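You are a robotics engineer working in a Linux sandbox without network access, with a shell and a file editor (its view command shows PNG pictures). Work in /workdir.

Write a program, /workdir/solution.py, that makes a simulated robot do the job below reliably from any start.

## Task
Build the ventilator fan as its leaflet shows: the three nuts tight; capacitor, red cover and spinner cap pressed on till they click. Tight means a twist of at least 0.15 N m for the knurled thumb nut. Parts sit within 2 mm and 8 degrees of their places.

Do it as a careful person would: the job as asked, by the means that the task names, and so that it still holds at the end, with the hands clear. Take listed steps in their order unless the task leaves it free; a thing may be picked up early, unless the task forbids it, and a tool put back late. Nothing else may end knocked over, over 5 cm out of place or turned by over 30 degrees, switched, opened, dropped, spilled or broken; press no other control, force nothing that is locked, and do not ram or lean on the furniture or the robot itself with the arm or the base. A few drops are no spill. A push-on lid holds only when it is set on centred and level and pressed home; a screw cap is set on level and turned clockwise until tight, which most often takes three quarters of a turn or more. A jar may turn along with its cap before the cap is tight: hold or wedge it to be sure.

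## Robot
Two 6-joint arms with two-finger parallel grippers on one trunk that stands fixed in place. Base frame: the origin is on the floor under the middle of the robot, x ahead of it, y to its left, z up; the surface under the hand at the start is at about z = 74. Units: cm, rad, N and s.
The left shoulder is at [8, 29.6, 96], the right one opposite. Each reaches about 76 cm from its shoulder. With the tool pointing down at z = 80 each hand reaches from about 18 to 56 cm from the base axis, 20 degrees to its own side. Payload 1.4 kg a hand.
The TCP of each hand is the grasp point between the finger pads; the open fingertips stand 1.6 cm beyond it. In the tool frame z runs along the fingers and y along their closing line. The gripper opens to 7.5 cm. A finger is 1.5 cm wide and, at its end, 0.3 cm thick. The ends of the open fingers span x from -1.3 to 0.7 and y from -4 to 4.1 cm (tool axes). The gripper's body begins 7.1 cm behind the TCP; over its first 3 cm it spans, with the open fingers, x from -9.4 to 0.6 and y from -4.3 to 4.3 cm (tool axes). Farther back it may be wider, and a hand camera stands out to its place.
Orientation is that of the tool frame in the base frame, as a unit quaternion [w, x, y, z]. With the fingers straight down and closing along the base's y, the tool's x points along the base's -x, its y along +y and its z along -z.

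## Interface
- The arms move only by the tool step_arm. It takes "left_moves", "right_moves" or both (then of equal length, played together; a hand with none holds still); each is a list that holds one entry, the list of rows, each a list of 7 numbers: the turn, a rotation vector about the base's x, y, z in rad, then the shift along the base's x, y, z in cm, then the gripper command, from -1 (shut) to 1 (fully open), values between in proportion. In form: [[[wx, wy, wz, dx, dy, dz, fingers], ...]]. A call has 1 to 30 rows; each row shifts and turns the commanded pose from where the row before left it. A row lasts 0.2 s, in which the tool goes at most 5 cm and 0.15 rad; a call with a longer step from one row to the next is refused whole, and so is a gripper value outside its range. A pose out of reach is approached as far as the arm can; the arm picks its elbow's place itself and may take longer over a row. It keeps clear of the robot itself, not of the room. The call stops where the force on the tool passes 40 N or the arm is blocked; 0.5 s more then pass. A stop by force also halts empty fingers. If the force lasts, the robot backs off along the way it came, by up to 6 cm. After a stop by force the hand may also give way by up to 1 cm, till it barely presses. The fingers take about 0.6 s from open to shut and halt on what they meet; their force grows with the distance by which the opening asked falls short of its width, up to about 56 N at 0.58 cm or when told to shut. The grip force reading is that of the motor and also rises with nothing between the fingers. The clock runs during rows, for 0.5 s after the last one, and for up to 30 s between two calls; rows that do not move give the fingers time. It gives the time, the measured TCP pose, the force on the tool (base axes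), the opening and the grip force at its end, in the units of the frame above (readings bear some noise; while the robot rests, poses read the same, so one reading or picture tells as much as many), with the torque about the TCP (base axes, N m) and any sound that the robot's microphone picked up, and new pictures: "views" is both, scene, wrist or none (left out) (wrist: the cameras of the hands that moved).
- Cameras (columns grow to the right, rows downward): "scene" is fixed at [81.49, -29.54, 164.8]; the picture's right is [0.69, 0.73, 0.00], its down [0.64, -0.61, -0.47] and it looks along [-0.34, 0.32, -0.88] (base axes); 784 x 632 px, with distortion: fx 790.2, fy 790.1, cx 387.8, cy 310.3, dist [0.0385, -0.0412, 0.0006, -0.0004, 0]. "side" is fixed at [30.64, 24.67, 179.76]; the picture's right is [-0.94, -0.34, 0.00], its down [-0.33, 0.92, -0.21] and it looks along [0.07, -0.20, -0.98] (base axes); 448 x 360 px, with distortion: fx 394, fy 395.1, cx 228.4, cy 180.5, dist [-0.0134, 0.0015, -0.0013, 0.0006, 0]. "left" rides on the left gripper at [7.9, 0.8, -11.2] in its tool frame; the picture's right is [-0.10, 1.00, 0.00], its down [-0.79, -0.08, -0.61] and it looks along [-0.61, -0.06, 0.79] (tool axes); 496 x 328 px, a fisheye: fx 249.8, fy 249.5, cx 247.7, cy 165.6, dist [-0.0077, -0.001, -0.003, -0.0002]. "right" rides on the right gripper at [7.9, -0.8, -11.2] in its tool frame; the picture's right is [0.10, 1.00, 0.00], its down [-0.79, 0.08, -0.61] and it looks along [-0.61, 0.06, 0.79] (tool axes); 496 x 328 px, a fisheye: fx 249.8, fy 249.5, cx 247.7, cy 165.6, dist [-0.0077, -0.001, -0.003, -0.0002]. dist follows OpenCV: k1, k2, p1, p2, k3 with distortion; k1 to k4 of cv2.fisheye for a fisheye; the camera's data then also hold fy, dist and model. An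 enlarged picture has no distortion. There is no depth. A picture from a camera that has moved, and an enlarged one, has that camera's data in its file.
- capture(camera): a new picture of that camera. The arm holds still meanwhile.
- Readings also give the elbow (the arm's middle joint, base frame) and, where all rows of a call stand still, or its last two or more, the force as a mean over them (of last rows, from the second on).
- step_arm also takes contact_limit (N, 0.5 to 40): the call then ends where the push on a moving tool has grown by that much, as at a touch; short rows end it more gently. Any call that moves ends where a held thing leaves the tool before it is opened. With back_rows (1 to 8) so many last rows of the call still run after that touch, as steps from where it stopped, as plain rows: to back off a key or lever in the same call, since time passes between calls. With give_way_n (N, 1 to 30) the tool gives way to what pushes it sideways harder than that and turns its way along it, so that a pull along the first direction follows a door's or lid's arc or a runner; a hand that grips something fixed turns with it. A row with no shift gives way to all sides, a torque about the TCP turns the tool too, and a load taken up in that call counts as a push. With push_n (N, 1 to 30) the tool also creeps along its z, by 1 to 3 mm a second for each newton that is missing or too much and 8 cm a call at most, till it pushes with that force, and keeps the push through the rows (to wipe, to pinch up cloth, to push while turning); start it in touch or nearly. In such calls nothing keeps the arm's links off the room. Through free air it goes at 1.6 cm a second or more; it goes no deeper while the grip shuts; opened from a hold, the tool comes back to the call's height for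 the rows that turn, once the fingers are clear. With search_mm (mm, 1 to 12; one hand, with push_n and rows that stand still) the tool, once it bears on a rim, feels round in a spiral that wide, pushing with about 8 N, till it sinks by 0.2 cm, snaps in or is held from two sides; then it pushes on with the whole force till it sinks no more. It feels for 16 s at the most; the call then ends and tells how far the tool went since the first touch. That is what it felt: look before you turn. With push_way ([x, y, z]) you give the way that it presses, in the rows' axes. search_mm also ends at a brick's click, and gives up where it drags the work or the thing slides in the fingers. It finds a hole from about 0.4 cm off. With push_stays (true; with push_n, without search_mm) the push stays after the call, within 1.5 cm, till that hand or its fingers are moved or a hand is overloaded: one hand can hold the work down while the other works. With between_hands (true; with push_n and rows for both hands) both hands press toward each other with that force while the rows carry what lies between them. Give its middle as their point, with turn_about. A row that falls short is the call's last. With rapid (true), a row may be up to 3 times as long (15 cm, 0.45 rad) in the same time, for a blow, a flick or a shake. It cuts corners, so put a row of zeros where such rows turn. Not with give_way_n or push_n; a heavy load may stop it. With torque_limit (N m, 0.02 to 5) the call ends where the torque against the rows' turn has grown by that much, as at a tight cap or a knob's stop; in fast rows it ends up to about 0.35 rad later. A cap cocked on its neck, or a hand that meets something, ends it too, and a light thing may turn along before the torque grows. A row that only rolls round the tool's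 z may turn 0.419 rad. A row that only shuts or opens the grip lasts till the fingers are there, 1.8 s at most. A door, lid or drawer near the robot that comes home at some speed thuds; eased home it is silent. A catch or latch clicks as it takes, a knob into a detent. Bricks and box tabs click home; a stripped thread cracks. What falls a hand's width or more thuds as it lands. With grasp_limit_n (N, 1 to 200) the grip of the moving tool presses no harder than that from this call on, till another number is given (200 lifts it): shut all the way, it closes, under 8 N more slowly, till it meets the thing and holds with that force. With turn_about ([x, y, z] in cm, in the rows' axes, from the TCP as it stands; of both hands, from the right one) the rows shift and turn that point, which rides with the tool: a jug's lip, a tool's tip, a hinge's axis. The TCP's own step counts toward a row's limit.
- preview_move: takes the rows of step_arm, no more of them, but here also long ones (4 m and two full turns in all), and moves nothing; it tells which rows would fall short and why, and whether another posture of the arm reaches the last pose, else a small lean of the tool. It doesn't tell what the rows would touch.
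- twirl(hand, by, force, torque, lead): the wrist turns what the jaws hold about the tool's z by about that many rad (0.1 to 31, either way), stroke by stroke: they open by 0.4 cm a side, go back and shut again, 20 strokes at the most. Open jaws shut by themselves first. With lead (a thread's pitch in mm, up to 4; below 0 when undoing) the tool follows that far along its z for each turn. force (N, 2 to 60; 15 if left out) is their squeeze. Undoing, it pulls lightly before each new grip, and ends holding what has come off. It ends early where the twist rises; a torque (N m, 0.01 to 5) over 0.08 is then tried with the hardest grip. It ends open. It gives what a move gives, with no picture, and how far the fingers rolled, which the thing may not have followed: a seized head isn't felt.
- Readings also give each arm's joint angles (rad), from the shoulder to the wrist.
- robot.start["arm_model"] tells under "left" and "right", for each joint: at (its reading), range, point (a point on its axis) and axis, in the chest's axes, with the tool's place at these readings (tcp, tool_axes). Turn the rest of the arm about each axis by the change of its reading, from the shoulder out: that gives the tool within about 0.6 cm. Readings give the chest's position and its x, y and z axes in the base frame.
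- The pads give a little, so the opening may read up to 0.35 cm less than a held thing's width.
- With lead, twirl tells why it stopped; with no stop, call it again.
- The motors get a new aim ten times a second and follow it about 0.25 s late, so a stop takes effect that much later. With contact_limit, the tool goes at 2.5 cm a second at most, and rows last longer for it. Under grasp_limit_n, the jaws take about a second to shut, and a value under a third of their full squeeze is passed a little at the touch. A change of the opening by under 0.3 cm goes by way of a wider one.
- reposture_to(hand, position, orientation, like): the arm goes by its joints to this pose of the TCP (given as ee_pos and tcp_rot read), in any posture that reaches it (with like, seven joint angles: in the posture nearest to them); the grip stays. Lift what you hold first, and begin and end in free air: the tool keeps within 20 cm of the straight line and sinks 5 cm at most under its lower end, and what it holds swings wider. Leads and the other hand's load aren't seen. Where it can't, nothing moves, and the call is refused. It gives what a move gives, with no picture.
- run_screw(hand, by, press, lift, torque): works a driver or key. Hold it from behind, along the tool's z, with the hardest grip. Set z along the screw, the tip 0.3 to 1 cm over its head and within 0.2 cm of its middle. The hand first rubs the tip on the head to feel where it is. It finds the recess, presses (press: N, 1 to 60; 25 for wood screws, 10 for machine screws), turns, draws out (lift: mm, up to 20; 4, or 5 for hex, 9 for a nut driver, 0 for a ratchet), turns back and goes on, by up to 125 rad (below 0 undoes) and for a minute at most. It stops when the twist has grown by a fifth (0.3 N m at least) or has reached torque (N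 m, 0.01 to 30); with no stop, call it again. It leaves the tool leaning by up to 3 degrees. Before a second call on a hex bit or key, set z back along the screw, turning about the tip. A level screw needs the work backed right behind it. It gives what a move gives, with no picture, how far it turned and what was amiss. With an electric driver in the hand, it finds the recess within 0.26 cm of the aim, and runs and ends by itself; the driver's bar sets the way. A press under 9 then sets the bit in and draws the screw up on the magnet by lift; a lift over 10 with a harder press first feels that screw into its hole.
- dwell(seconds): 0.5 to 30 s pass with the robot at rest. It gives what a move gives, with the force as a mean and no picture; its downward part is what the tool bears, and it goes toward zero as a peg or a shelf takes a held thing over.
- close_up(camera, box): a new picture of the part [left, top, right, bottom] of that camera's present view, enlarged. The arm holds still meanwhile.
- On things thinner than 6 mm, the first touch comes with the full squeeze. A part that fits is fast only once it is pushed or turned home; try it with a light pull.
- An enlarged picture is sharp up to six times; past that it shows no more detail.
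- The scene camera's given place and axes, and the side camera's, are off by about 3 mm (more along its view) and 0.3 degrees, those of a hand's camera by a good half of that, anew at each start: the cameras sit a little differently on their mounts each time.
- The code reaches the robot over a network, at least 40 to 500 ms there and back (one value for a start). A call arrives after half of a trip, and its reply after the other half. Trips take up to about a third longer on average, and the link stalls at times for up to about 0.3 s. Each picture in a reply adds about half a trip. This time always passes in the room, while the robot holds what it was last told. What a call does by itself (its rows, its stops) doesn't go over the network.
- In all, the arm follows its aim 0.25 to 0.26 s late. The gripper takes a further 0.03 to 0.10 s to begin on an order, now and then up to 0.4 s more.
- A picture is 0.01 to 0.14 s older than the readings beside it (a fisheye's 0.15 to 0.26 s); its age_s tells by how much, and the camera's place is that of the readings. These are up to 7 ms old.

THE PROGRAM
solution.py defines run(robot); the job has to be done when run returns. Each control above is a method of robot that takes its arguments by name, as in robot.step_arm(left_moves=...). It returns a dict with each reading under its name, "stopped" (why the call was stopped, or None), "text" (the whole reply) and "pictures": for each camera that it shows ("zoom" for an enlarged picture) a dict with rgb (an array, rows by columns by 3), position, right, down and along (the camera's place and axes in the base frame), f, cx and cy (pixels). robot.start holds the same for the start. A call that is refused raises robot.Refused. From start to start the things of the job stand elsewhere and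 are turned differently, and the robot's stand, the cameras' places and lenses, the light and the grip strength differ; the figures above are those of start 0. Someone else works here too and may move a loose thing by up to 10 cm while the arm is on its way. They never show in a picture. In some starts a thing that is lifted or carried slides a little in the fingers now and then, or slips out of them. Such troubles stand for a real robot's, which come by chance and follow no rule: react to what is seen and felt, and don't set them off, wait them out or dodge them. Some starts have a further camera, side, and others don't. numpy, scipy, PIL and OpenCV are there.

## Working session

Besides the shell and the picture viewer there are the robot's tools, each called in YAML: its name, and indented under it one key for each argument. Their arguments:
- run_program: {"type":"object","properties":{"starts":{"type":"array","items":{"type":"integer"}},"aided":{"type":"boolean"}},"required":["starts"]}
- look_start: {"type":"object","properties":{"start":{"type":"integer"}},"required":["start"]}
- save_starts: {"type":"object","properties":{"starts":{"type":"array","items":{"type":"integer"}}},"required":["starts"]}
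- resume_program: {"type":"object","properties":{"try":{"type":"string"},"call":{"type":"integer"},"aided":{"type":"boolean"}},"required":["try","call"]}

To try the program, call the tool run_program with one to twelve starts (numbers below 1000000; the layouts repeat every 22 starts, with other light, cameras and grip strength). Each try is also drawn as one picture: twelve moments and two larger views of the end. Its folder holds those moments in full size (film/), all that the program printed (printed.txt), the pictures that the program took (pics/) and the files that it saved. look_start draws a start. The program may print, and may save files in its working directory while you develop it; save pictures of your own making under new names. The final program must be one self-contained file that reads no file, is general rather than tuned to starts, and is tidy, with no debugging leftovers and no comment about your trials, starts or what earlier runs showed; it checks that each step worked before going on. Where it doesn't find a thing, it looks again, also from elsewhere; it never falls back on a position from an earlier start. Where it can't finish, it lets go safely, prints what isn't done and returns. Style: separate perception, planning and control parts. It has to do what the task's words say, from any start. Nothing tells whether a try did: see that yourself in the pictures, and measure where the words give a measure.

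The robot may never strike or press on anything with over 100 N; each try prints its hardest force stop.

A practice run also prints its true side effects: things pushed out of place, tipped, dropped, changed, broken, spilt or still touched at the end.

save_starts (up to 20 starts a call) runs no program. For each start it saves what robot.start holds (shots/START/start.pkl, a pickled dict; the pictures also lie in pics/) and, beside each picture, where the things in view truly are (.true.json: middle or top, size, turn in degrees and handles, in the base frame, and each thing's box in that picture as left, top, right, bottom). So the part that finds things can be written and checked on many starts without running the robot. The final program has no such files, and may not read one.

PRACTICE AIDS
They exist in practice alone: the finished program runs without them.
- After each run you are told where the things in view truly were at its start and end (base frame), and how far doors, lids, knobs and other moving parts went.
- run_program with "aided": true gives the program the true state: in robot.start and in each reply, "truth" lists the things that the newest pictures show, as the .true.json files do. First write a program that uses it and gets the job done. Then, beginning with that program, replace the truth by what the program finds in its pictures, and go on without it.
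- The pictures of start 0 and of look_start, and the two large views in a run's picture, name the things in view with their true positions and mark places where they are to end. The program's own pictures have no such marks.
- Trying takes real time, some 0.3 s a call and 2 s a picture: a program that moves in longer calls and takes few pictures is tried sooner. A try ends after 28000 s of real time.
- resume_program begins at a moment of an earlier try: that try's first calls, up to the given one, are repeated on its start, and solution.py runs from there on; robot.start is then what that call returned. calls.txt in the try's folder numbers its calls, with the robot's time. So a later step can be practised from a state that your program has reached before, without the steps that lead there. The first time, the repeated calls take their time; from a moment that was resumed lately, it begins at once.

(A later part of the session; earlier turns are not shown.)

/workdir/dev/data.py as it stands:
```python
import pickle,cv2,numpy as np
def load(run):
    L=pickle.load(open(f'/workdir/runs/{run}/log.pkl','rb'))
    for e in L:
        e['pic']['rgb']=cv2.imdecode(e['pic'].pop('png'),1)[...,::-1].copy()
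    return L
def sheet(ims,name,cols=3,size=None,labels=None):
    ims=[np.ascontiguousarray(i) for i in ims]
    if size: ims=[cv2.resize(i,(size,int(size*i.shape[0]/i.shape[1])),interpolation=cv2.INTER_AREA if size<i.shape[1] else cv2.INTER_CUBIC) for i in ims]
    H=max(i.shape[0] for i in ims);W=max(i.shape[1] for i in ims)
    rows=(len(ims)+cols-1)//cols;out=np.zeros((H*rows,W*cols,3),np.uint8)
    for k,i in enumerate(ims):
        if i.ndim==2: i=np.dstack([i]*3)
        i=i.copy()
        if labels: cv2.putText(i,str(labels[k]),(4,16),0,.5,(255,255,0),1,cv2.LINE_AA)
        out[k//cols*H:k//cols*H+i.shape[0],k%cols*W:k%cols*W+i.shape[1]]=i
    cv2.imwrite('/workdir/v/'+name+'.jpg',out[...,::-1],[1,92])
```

View /workdir/v/leaflet.png

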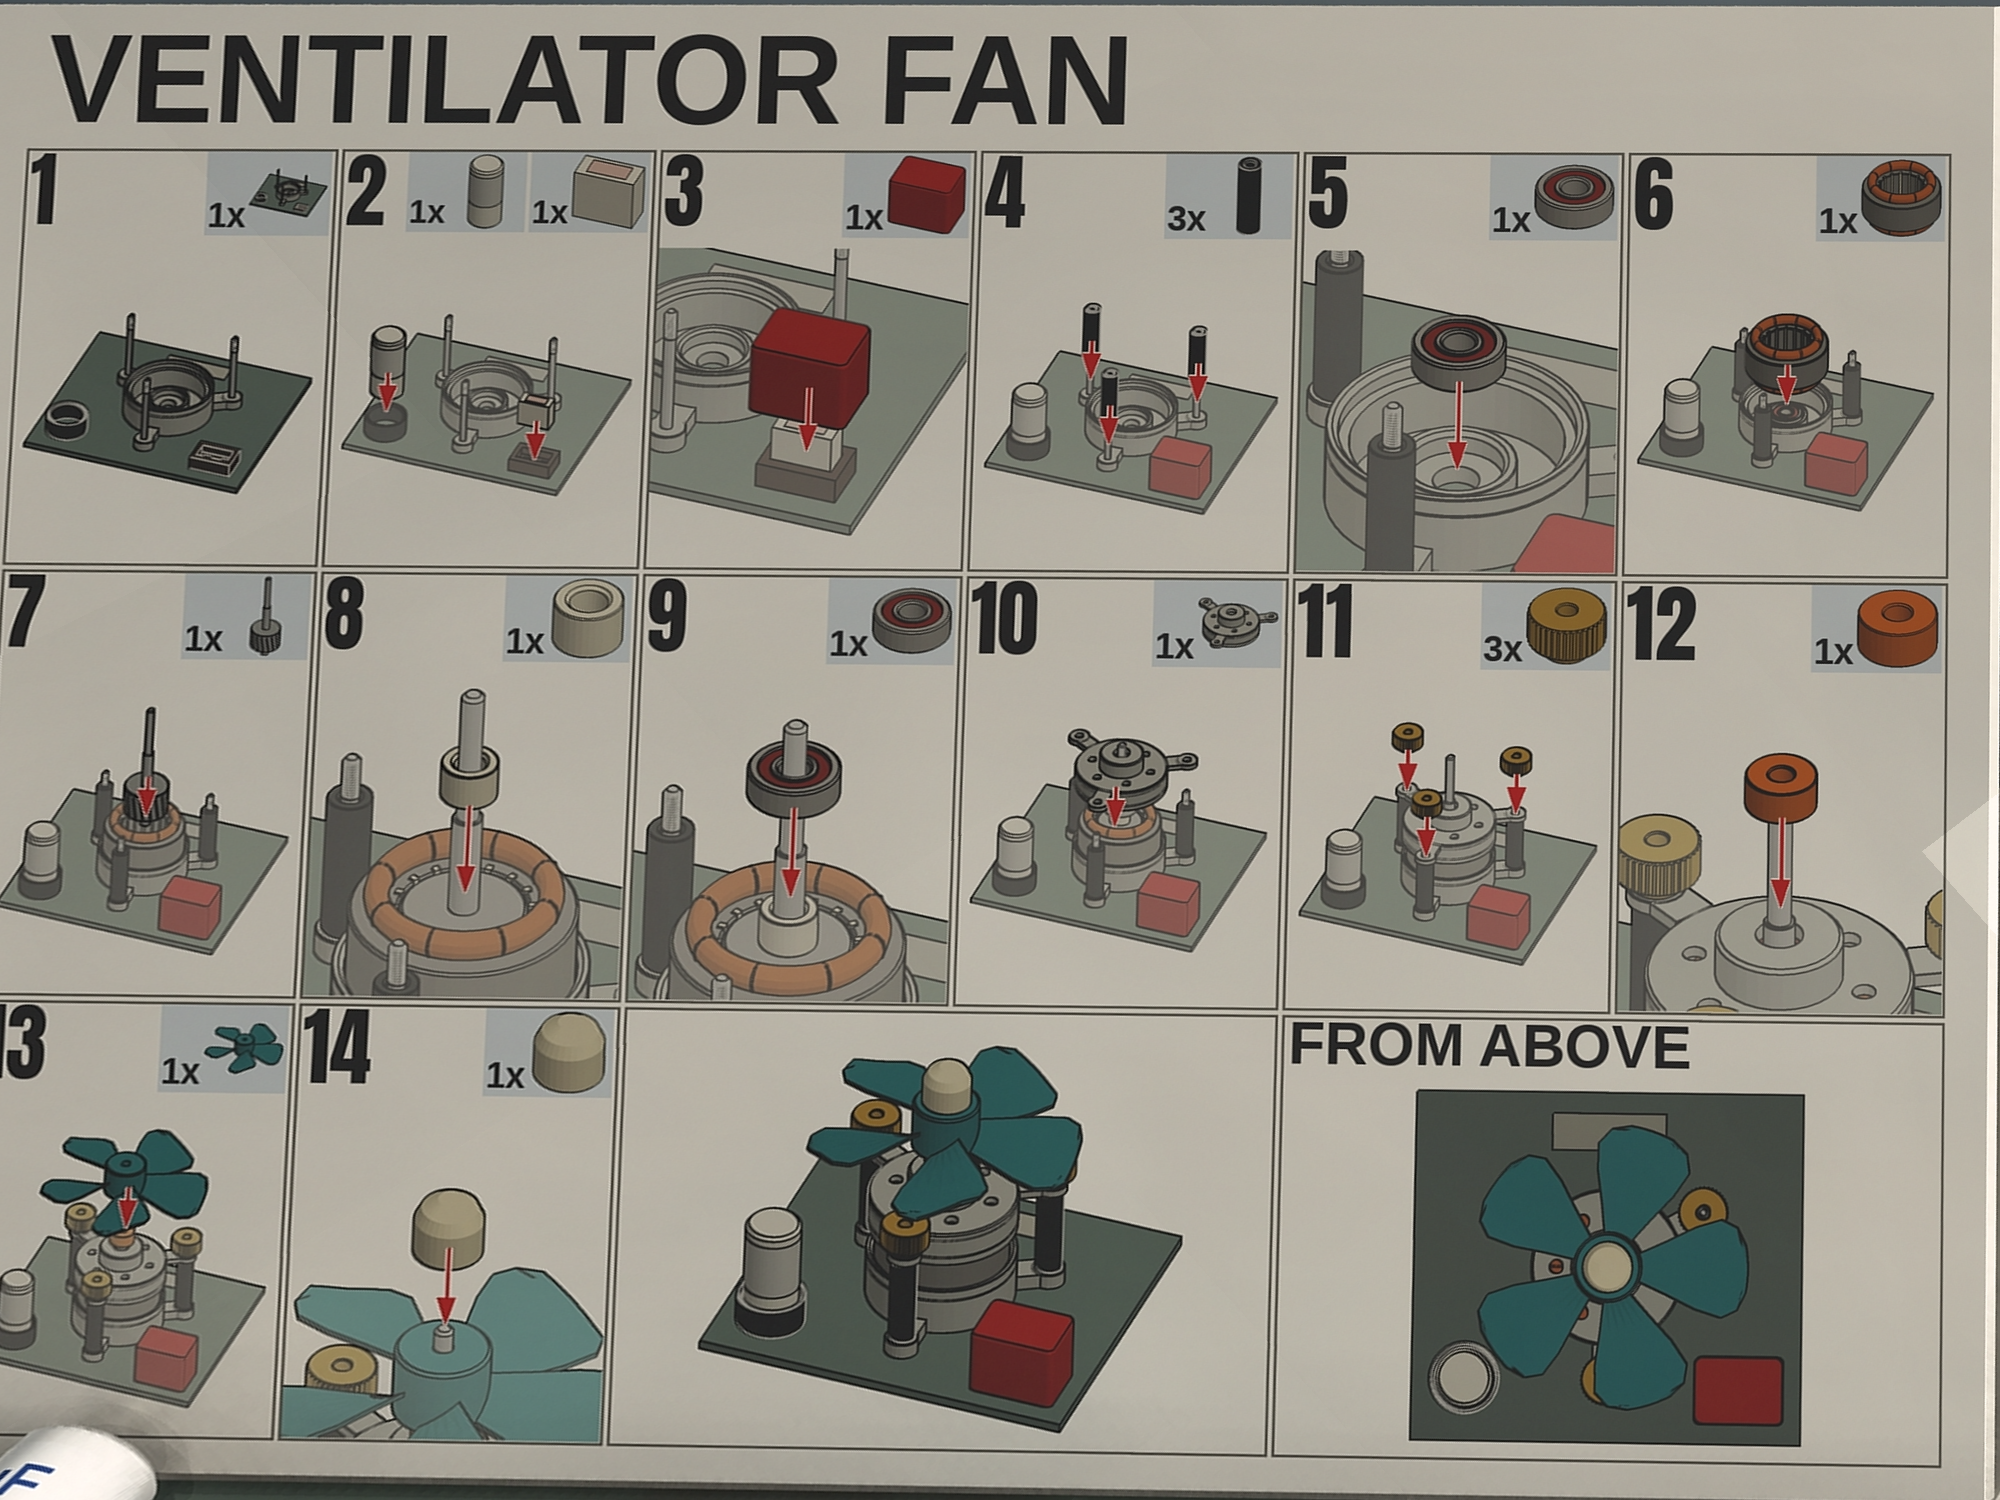

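View /workdir/start0/pics/000_scene.png

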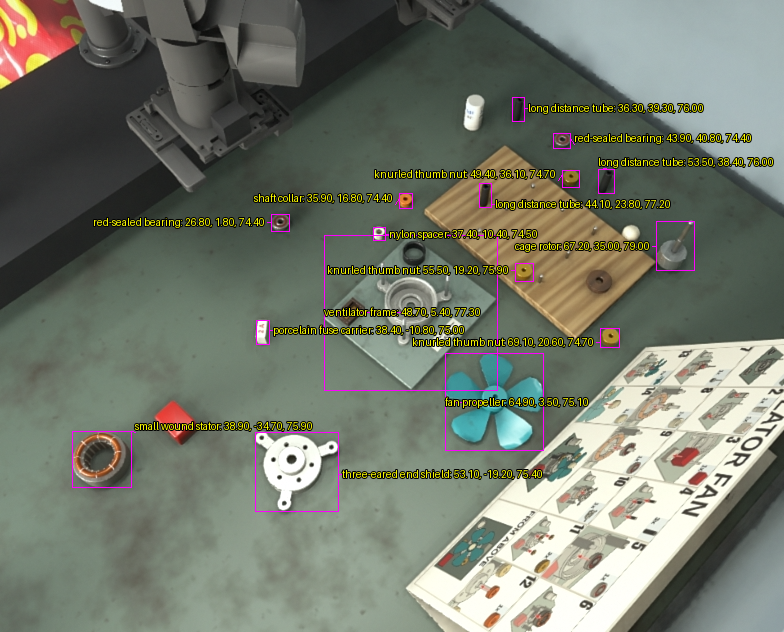

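```bash
cd /workdir; ls runs; ls runs/008_start0 | head -20; cut -c1-200 runs/008_start0/trace.txt | grep -v "h=" | head -150
```

```text
002_start0
003_start2
004_start0
005_start0
005_start10
005_start17
005_start2
005_start3
005_start4
006_start0
007_start0
007_start2
007_start22
008_start0
008_start22
calls.txt
film
film.png
fits.pkl
pics
printed.txt
replies.pkl
solution.py
trace.txt
2 2 calibrate L
4 6  fit frame s0.48 sh1.00 d [-0.51 -0.57 -0.67] [-0.9  1.2  0.8] chi0
6 9  fit frame s0.48 sh1.00 d [-0.07  0.22 -0.2 ] [-0.1 -0.1  0.2] chi3
8 15  fit frame s0.48 sh0.99 d [0.09 0.01 0.05] [ 0.1 -0.1 -0.1] chi2
10 18  fit frame s0.45 sh1.00 d [-0.15  0.15  0.1 ] [-0.7 -0.  -0. ] chi3
10 18 calibrate R
13 26  fit frame s0.48 sh0.99 d [ 0.51  0.88 -0.12] [-0.3 -3.   0.5] chi2
15 29  fit frame s0.47 sh0.93 d [-0.08 -0.1  -0.01] [ 0.1 -0.1  0.1] chi1
17 34  fit frame s0.46 sh0.94 d [-0.   -0.13 -0.06] [ 0.1  0.1 -0.2] chi3
19 38  fit frame s0.46 sh1.00 d [-0.12 -0.16  0.22] [ 0.1 -0.4 -0.2] chi4
19 38 take L frame[47.6  5.5 74. ] 
22 46  fit frame s0.44 sh0.95 d [0.87 0.41 0.02] [-0. -0.  1.] chi2
24 49  settle [47.62  5.62 78.26] 0.15 0.30 2 -> [-0.07 -0.12 -0.16  0.    0.    0.  ]
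32 57  settle [47.72  5.52 76.56] 0.08 0.08 -> [ 0.15 -0.02  0.31 -0.01 -0.    0.  ]
35 61  fit frame s0.44 sh0.91 d [-0.11  0.16 -0.09] [0.4 0.3 0.9] chi4
35 61 put_down L [36.5 -0.2 74. ]
37 64  fit frame s0.44 sh0.91 d [ 0.   -0.01 -0.  ] [-0.2 -0.   0.1] chi0
42 69  settle [36.46 -0.21 76.27] 0.20 0.12 3 -> [ 0.61 -0.4  -0.21 -0.02 -0.02 -0.01]
42 69  let_go L 1.00
45 71  fit frame s0.44 sh0.92 d [-0.68  0.39  0.1 ] [-0.   0.   0.5] chi7
45 71 TRUE frame [36.7, 0.0, 77.3] [74.0, 80.6] -89.0 tilt 0
45 71 fetch step:capacitor
45 71  take L capacitor[32.  34.4 74. ] 
47 76   fit capacitor s0.58 sh1.00 d [-0.21 -0.13 -0.11] [ 0.7 -0.4  0.1] chi3
49 79   settle [31.87 34.24 81.09] 0.15 0.30 2 -> [-0.1   0.08 -0.18 -0.01  0.    0.  ]
53 83   settle [31.87 34.25 77.39] 0.08 0.08 -> [-0.03  0.01  0.03 -0.    0.   -0.  ]
56 86   fit capacitor s0.48 sh0.79 d [ 0.05  0.07 -0.04] [ 0.2 -0.9 -0. ] chi1
56 86 line_up L step:capacitor
58 90  fit capacitor s0.49 sh0.79 d [-0.01  0.    0.01] [-0.3 -0.2 -0. ] chi0
59 90  fit frame s0.50 sh0.48 d [-0.06 -0.06  0.01] [-0.1  0.  -0.2] chi0
63 95  settle [31.23  6.09 79.81] 0.07 0.15 -> [ 0.01 -0.06  0.08 -0.   -0.    0.01]
64 95  fit capacitor s0.47 sh0.79 d [-0.    0.    0.01] [-0.1  0.   0. ] chi0
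65 95  fit frame s0.49 sh0.44 d [-0.07 -0.05 -0.  ] [-0.   0.  -0.2] chi0
71 101  settle [31.19  6.06 79.45] 0.07 0.15 -> [ 0.03  0.01  0.12 -0.    0.    0.  ]
71 101 over part in frame [ 0.   -0.03  1.5 ] F [0.8, -0.1, -1.1] w 2.36
74 108 !! step_arm stopped in row 3 (left hand): it sank and bears again, or is held from two sides; the commanded pose is now the measured one the left tool went since the first touch: [0.0, 0.01, -0
74 108 searched part in frame [-0.06 -0.09  0.25] F [1.0, -0.9, 0.4] w 2.36
77 110 fit capacitor s0.35 sh0.57 d [ 0.04 -0.03  0.01] [-0.4 -0.4 -0. ] chi0
77 110 seen part in frame [ 0.01 -0.    0.22] F [-3.2, 3.2, 3.6] w 2.36
78 112 push10 part in frame [0.04 0.03 0.1 ] F [-3.4, 1.9, 9.9] w 2.36
79 115 push25 part in frame [-0.03 -0.05 -0.11] F [-5.1, 6.1, 21.9] w 2.36
80 115 fit capacitor s0.34 sh0.56 d [ 0.01 -0.01  0.  ] [-0.1 -0.2 -0. ] chi0
80 115 seen part in frame [-0.02 -0.04 -0.11] F [-5.1, 6.1, 21.9] w 2.36
80 115 let_go L
81 116  !! step_arm stopped in row 1 (left hand): the force on the tool passed its limit at 40 N (the readings are from after the stop); the commanded pose is now the measured one stops so far: 1, the
82 118  !! step_arm stopped in row 6 (left hand): the held thing left the tool; the commanded pose is now the measured one stops so far: 1, the hardest at 40 N stopped in row 6 (left hand): the held t
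83 118 fit capacitor s0.43 sh0.79 d [-0.05  0.01  0.21] [-0.3 -0.6  0. ] chi2
83 118 fetch step:fuse carrier
83 118  take R carrier[ 38.4 -10.8  74. ] 
84 122   !! step_arm None stops so far: 1, the hardest at 40 N
85 127   !! step_arm None stops so far: 1, the hardest at 40 N
86 127   fit fuse carrier s0.64 sh1.00 d [-1.41  0.07 -0.29] [ 0.   0.1 -0.3] chi6
87 134   !! step_arm None stops so far: 1, the hardest at 40 N
88 134   fit fuse carrier s0.62 sh1.00 d [-0.18  0.07 -0.28] [-0.  -0.1 -0.2] chi2
89 135    !! step_arm None stops so far: 1, the hardest at 40 N
89 135   settle [ 37.74 -10.95  78.16] 0.15 0.30 2 -> [-0.01 -0.09 -0.04 -0.    0.   -0.01]
90 136   !! step_arm None stops so far: 1, the hardest at 40 N
91 137    !! step_arm None stops so far: 1, the hardest at 40 N
92 138    !! step_arm None stops so far: 1, the hardest at 40 N
93 139    !! step_arm None stops so far: 1, the hardest at 40 N
93 139   settle [ 37.74 -10.95  76.46] 0.08 0.08 -> [-0.02 -0.02  0.05 -0.    0.   -0.  ]
94 140   !! step_arm None stops so far: 1, the hardest at 40 N
95 142   !! step_arm None stops so far: 1, the hardest at 40 N
96 142   fit fuse carrier s0.55 sh0.55 d [ 0.08 -0.07 -0.14] [-1.5 -1.5  0. ] chi1
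96 142 line_up R step:fuse carrier
97 148  !! step_arm None stops so far: 1, the hardest at 40 N
98 148  fit fuse carrier s0.52 sh0.55 d [-0.   -0.    0.01] [0.1 0.  0. ] chi0
99 148  fit frame s0.49 sh0.67 d [0.27 0.04 0.2 ] [ 0.1 -0.1 -0.8] chi5
100 150   !! step_arm None stops so far: 1, the hardest at 40 N
101 150   !! step_arm None stops so far: 1, the hardest at 40 N
102 151   !! step_arm None stops so far: 1, the hardest at 40 N
102 151  settle [30.95 -5.77 78.63] 0.07 0.15 -> [-0.02 -0.03 -0.07  0.    0.   -0.  ]
103 151  fit fuse carrier s0.55 sh0.55 d [-0.    0.01  0.  ] [0.4 0.  0. ] chi0
104 151  fit frame s0.49 sh0.65 d [ 0.   -0.04  0.02] [ 0.   0.  -0.1] chi0
105 153   !! step_arm None stops so far: 1, the hardest at 40 N
106 154   !! step_arm None stops so far: 1, the hardest at 40 N
107 155   !! step_arm None stops so far: 1, the hardest at 40 N
108 156   !! step_arm None stops so far: 1, the hardest at 40 N
109 157   !! step_arm None stops so far: 1, the hardest at 40 N
109 157  settle [30.95 -5.79 78.29] 0.07 0.15 -> [-0.05 -0.05  0.09 -0.    0.   -0.  ]
109 157 over part in frame [-0.06  0.05  0.91] F [2.0, 2.0, -0.1] w 1.09
110 158 !! step_arm None stops so far: 1, the hardest at 40 N
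111 175 !! step_arm None the right tool went since the first touch: [0.03, -0.03, -0.02] stops so far: 1, the hardest at 40 N
111 175 searched part in frame [-0.18  0.02  0.7 ] F [0.0, 1.3, 11.7] w 1.09
112 177 !! step_arm None stops so far: 1, the hardest at 40 N
113 194 !! step_arm None the right tool went since the first touch: [-0.01, -0.03, -0.01] stops so far: 1, the hardest at 40 N
113 194 searched part in frame [-0.13  0.1   0.7 ] F [0.0, 0.3, 12.6] w 1.09
114 195 !! step_arm None stops so far: 1, the hardest at 40 N
115 212 !! step_arm None the right tool went since the first touch: [-0.01, -0.03, 0.0] stops so far: 1, the hardest at 40 N
115 212 searched part in frame [-0.03  0.01  0.69] F [3.7, 5.4, 11.1] w 1.09
116 212 fit fuse carrier s0.54 sh0.54 d [-0.01  0.01  0.  ] [0.4 0.1 0. ] chi0
116 212 seen part in frame [-0.04  0.01  0.7 ] F [3.7, 5.4, 11.1] w 1.09
116 212 let_go R
117 214  !! step_arm None stops so far: 1, the hardest at 40 N
118 215  !! step_arm None stops so far: 1, the hardest at 40 N
119 215 TRUE fuse carrier [31.3, -5.9, 76.2] [75.1, 77.4] -89.0 tilt 15
119 215 fit fuse carrier s0.04 sh0.57 d [ 0. -0.  0.] [0. 0. 0.] chi0
119 215 fetch step:red cover
119 215  take R cover[ 40.7 -25.4  74. ] 
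120 220   !! step_arm None stops so far: 1, the hardest at 40 N
121 220   fit red cover s0.64 sh0.98 d [-0.85 -1.12 -0.02] [-0.1  0.1 -1.4] chi10
122 222    !! step_arm None stops so far: 1, the hardest at 40 N
123 223    !! step_arm None stops so far: 1, the hardest at 40 N
124 224    !! step_arm None stops so far: 1, the hardest at 40 N
124 224   settle [ 40.03 -26.33  79.29] 0.15 0.30 2 -> [ 0.04  0.   -0.09 -0.01  0.   -0.  ]
125 225   !! step_arm None stops so far: 1, the hardest at 40 N
126 226    !! step_arm None stops so far: 1, the hardest at 40 N
127 227    !! step_arm None stops so far: 1, the hardest at 40 N
127 227   settle [ 40.03 -26.33  76.59] 0.08 0.08 -> [ 0.01  0.02  0.07 -0.    0.    0.  ]
128 228   !! step_arm None stops so far: 1, the hardest at 40 N
129 230   !! step_arm None stops so far: 1, the hardest at 40 N
130 230   fit red cover s0.64 sh0.74 d [-0.02 -0.01 -0.15] [-0.4  1.1  0.1] chi1
130 230 line_up R step:red cover
131 234  !! step_arm None stops so far: 1, the hardest at 40 N
132 234  fit red cover s0.66 sh0.87 d [-0.    0.01 -0.02] [-0.4 -0.   0.1] chi0
133 234  fit frame s0.47 sh0.64 d [ 0.08  0.07 -0.01] [0.  0.  0.1] chi0
134 236   !! step_arm None stops so far: 1, the hardest at 40 N
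135 237   !! step_arm None stops so far: 1, the hardest at 40 N
136 238   !! step_arm None stops so far: 1, the hardest at 40 N
137 239   !! step_arm None stops so far: 1, the hardest at 40 N
138 240   !! step_arm None stops so far: 1, the hardest at 40 N
138 240  settle [31.03 -5.83 80.02] 0.07 0.15 -> [-0.   -0.02  0.01  0.    0.   -0.  ]
139 240  fit red cover s0.67 sh0.87 d [-0.  0. -0.] [-0.  0.  0.] chi0
140 240  fit frame s0.48 sh0.62 d [ 0.07 -0.07  0.04] [ 0.   0.  -0.1] chi0
141 242   !! step_arm None stops so far: 1, the hardest at 40 N
142 243   !! step_arm None stops so far: 1, the hardest at 40 N
142 243  settle [31.08 -5.88 79.69] 0.07 0.15 -> [-0.   -0.05 -0.15  0.    0.   -0.  ]
142 243 over part in frame [-0.04  0.01  2.6 ] F [-0.1, 0.4, 0.7] w 2.81
143 244 !! step_arm None stops so far: 1, the hardest at 40 N
144 245 !! step_arm None stops so far: 1, the hardest at 40 N
145 246 !! step_arm None stops so far: 1, the hardest at 40 N
146 264 !! step_arm None the right tool went since the first touch: [-0.02, -0.06, -0.02] stops so far: 1, the hardest at 40 N
146 264 searched part in frame [-0.13 -0.04  1.04] F [-1.3, -2.0, 10.9] w 2.81
147 265 !! step_arm None stops so far: 1, the hardest at 40 N
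148 282 !! step_arm None the right tool went since the first touch: [-0.01, -0.07, 0.02] stops so far: 1, the hardest at 40 N
148 282 searched part in frame [-0.1  -0.15  0.97] F [-2.4, -4.2, 11.9] w 2.81
149 283 !! step_arm None stops so far: 1, the hardest at 40 N
150 292 !! step_arm stopped in row 3 (right hand): it sank and bears again, or is held from two sides; the commanded pose is now the measured one the right tool went since the first touch: [-0.18, -0.
150 292 searched part in frame [ 0.17 -0.12  0.17] F [-0.2, 0.0, -2.4] w 2.84
151 292 fit red cover s0.64 sh0.87 d [-0.01 -0.09  0.02] [-1.9  0.2 -0. ] chi1
151 292 seen part in frame [ 0.26 -0.13  0.19] F [-0.2, 0.0, -2.4] w 2.84
152 295 !! step_arm None stops so far: 1, the hardest at 40 N
152 295 push10 part in frame [ 0.32 -0.15 -0.01] F [-2.2, -3.2, 10.4] w 2.84
153 298 !! step_arm None stops so far: 1, the hardest at 40 N
153 298 push25 part in frame [ 0.31 -0.09 -0.16] F [-6.7, -5.8, 23.3] w 2.84
154 298 fit red cover s0.66 sh0.87 d [-0.    0.03  0.01] [0.6 0.1 0.1] chi0
154 298 seen part in frame [ 0.28 -0.1  -0.16] F [-6.7, -5.8, 23.3] w 2.84
154 298 let_go R
155 299  !! step_arm None stops so far: 1, the hardest at 40 N
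156 301  !! step_arm None stops so far: 1, the hardest at 40 N
```

```bash
cd /workdir; cat dev/meas.py; python - <<'E'
import json
for t in json.load(open('/workdir/shots/0/pics/000_scene.true.json'))['things']: print(t)
E
```

```text
import sys;sys.path.insert(0,'/workdir/dev')
for f in ('a_geometry','b_solids','e_fitting'): exec(open(f'/workdir/src/{f}.py').read())
from data import *
np.set_printoptions(precision=3,suppress=True,linewidth=160)
def draw(view,bodies,others=(),crop=True,up=2):
    im=cv2.resize(view.rgb,None,fx=up,fy=up,interpolation=cv2.INTER_CUBIC);allp=[]
    for b in bodies:
        e=Edges(view,b,others);_,px,_=e.in_picture(b.at);allp.append(px)
        for p,w in zip(px,e.weights): cv2.circle(im,tuple(np.round(((p+.5)*up-.5)*16).astype(int)),14,(0,255,0) if w>.6 else (255,0,255),-1,cv2.LINE_AA,4)
    if crop:
        px=np.vstack(allp);c=(px.min(0)+px.max(0))/2*up;h=((px.max(0)-px.min(0)).max()/2+15)*up
        im=cv2.getRectSubPix(im,(int(2*h),int(2*h)),tuple(c))
    return im
def locate(view,body,slack,reach=90,others=(),n=3):
    e=Edges(view,body,others);best=None;c=carry(body.at,e.points.mean(0))
    for s,sh in e.best_shifts(body.at,reach,n):
        at=turned(body.at,swing(unit(c-view.eye),view.rays(view.project(c)+sh)),view.eye)
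        f=fit_pose([view],Body(body.solids,at),slack,others,reach=12)
        if best is None or f.score>best.score: best=f
    return best
def bundle(make,p0,obs,free,iters=(3,2.5,2,1.5,1.5,1.5),psig=.1):
    """obs: list of [view, at, slack, prior]"""
    p=dict(p0)
    for rad in iters:
        S=make(p);n=len(free);A=np.eye(n)/psig**2;b=-np.array([p[k]-p0[k] for k in free])/psig**2
        DS=[make({**p,k:p[k]+1e-4}) for k in free]
        for o in obs:
            v,at,slack,prior=o[:4];oth=o[4] if len(o)>4 else ()
            at=o[1]=fit_pose([v],Body(S,at),slack,oth,reach=rad,prior=prior).at
            e=Edges(v,Body(S,at),oth);eye=carry(inverse(at),v.eye);sp=6/v.scale(at[:3,3])
            allp=lambda S_:np.concatenate([x[0] for s in S_ for x in s.edges(eye,sp)])
            P=allp(S)
            from scipy.spatial import cKDTree
            idx=cKDTree(P).query(e.points)[1]
            world,nr,off,worth=e.match(at,rad)
            loc=(world-v.eye)@v.at[:3,:3];d=loc[:,2:]
            sl=np.hstack([nr,-(nr*loc[:,:2]).sum(1,keepdims=True)/d])*v.f/d@v.at[:3,:3].T
            Jp=np.hstack([sl,np.cross(world-at[:3,3],sl)]);Jd=np.zeros((len(idx),n))
            for j,D in enumerate(DS):
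                Q=allp(D)
                if Q.shape==P.shape:
                    dq=(Q-P)[idx]/1e-4;dq[norm(dq)>30]=0;Jd[:,j]=((dq@at[:3,:3].T)*sl).sum(1)
            w=e.weights*worth**2/(1+(off/(.6*rad))**2)**2/(2+rad**2)
            H=Jp.T*w@Jp+np.diag(1/np.square(slack));C=Jd.T*w@Jp
            A+=Jd.T*w@Jd-C@np.linalg.solve(H,C.T);b+=Jd.T@(w*off)
        dx=np.linalg.solve(A,b)
        for k,x in zip(free,dx): p[k]+=x
    sd=np.sqrt(np.diag(np.linalg.inv(A)))
    print(' '.join('%s=%.3f(%d)'%(k,p[k],s*1000) for k,s in zip(free,sd)))
    return p
def locate2(view,body,slack,reach=60,others=(),scales=(.92,.96,1,1.04,1.08),yaws=(0,),n=4):
    cand=[]
    for a in yaws:
      for sc in scales:
        at=body.at@upright(0,0,0,a);at=shifted(at,(at[:3,3]-view.eye)*(sc-1))
        e=Edges(view,Body(body.solids,at),others);c=carry(at,e.points.mean(0))
        for s,sh in e.best_shifts(at,reach,2): cand.append((s,shifted(at,view.rays(view.project(c)+sh)*norm(c-view.eye)+view.eye-c)))
    cand.sort(key=lambda c:-c[0])
    return max((fit_pose([view],Body(body.solids,at),slack,others,reach=5) for s,at in cand[:n]),key=lambda f:f.score)
{'name': 'ventilator frame', 'centre': [48.7, 5.4, 77.3], 'size': [17.0, 15.0, 6.6], 'yaw': -85.0, 'tilt': 0, 'foot_top_z': [74.0, 80.6], 'box': [324, 235, 497, 390]}
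{'name': 'long distance tube', 'centre': [44.1, 23.8, 77.2], 'size': [1.2, 1.2, 4.0], 'yaw': 116.0, 'tilt': 0, 'foot_top_z': [75.2, 79.2], 'box': [479, 183, 491, 207]}
{'name': 'long distance tube', 'centre': [36.3, 39.3, 76.0], 'size': [1.2, 1.2, 4.0], 'yaw': 39.0, 'tilt': 0, 'foot_top_z': [74.0, 78.0], 'box': [512, 97, 524, 121]}
{'name': 'long distance tube', 'centre': [53.5, 38.4, 76.0], 'size': [1.2, 1.2, 4.0], 'yaw': -97.0, 'tilt': 0, 'foot_top_z': [74.0, 78.0], 'box': [598, 169, 614, 193]}
{'name': 'red-sealed bearing', 'centre': [26.8, 1.8, 74.4], 'size': [2.4, 2.4, 0.8], 'yaw': -151.0, 'tilt': 0, 'foot_top_z': [74.0, 74.8], 'box': [271, 214, 289, 231]}
{'name': 'red-sealed bearing', 'centre': [43.9, 40.8, 74.4], 'size': [2.4, 2.4, 0.8], 'yaw': -86.0, 'tilt': 0, 'foot_top_z': [74.0, 74.8], 'box': [553, 133, 570, 148]}
{'name': 'small wound stator', 'centre': [38.9, -34.7, 75.9], 'size': [6.0, 6.0, 3.8], 'yaw': -81.0, 'tilt': 0, 'foot_top_z': [74.0, 77.8], 'box': [72, 431, 131, 487]}
{'name': 'cage rotor', 'centre': [67.2, 35.0, 79.0], 'size': [3.3, 3.3, 10.0], 'yaw': 93.0, 'tilt': 0, 'foot_top_z': [74.0, 84.0], 'box': [656, 221, 694, 270]}
{'name': 'nylon spacer', 'centre': [37.4, 10.4, 74.5], 'size': [1.5, 1.5, 1.0], 'yaw': -52.0, 'tilt': 0, 'foot_top_z': [74.0, 75.0], 'box': [373, 227, 385, 240]}
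{'name': 'three-eared end shield', 'centre': [53.1, -19.2, 75.4], 'size': [9.8, 8.9, 2.8], 'yaw': -81.0, 'tilt': 0, 'foot_top_z': [74.0, 76.7], 'box': [255, 432, 338, 511]}
{'name': 'shaft collar', 'centre': [35.9, 16.8, 74.4], 'size': [1.8, 1.8, 0.9], 'yaw': -13.0, 'tilt': 0, 'foot_top_z': [74.0, 74.9], 'box': [399, 193, 412, 208]}
{'name': 'fan propeller', 'centre': [64.9, 3.5, 75.1], 'size': [11.8, 12.2, 2.2], 'yaw': -87.0, 'tilt': 0, 'foot_top_z': [74.0, 76.2], 'box': [445, 353, 543, 450]}
{'name': 'porcelain fuse carrier', 'centre': [38.4, -10.8, 75.0], 'size': [2.4, 1.2, 2.0], 'yaw': 134.0, 'tilt': 0, 'foot_top_z': [74.0, 76.0], 'box': [256, 320, 269, 344]}
{'name': 'knurled thumb nut', 'centre': [55.5, 19.2, 75.9], 'size': [2.2, 2.2, 1.4], 'yaw': -164.0, 'tilt': 0, 'foot_top_z': [75.2, 76.6], 'box': [515, 263, 533, 281]}
{'name': 'knurled thumb nut', 'centre': [49.4, 36.1, 74.7], 'size': [2.2, 2.2, 1.4], 'yaw': -12.0, 'tilt': 0, 'foot_top_z': [74.0, 75.4], 'box': [562, 170, 579, 187]}
{'name': 'knurled thumb nut', 'centre': [69.1, 20.6, 74.7], 'size': [2.2, 2.2, 1.4], 'yaw': 33.0, 'tilt': 0, 'foot_top_z': [74.0, 75.4], 'box': [600, 328, 619, 347]}
```

```bash
cd /workdir; cut -c1-260 runs/008_start0/trace.txt | grep -v "h=" | grep -v "step_arm None stops so far" | sed -n '108,200p'; grep -n "snap" runs/008_start*/trace.txt | cut -c1-420
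```

```text
runs/008_start0/trace.txt:38:74 108 !! step_arm stopped in row 3 (left hand): it sank and bears again, or is held from two sides; the commanded pose is now the measured one the left tool went since the first touch: [0.0, 0.01, -0.5] heard: snap stopped in row 3 (left hand): it sank and bears again, or is held from two sides; the commanded pose is now the measured one
runs/008_start0/trace.txt:150:150 292 !! step_arm stopped in row 3 (right hand): it sank and bears again, or is held from two sides; the commanded pose is now the measured one the right tool went since the first touch: [-0.18, -0.22, -0.97] heard: snap stops so far: 1, the hardest at 40 N stopped in row 3 (right hand): it sank and bears again, or is held from two sides; the commanded pose is now the measured one
runs/008_start22/trace.txt:38:65 100 !! step_arm stopped in row 3 (left hand): it sank and bears again, or is held from two sides; the commanded pose is now the measured one the left tool went since the first touch: [-0.01, 0.01, -0.52] heard: snap stopped in row 3 (left hand): it sank and bears again, or is held from two sides; the commanded pose is now the measured one
runs/008_start22/trace.txt:91:137 221 !! step_arm stopped in row 3 (right hand): it sank and bears again, or is held from two sides; the commanded pose is now the measured one the right tool went since the first touch: [-0.11, -0.25, -1.0] heard: snap stopped in row 3 (right hand): it sank and bears again, or is held from two sides; the commanded pose is now the measured one
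```

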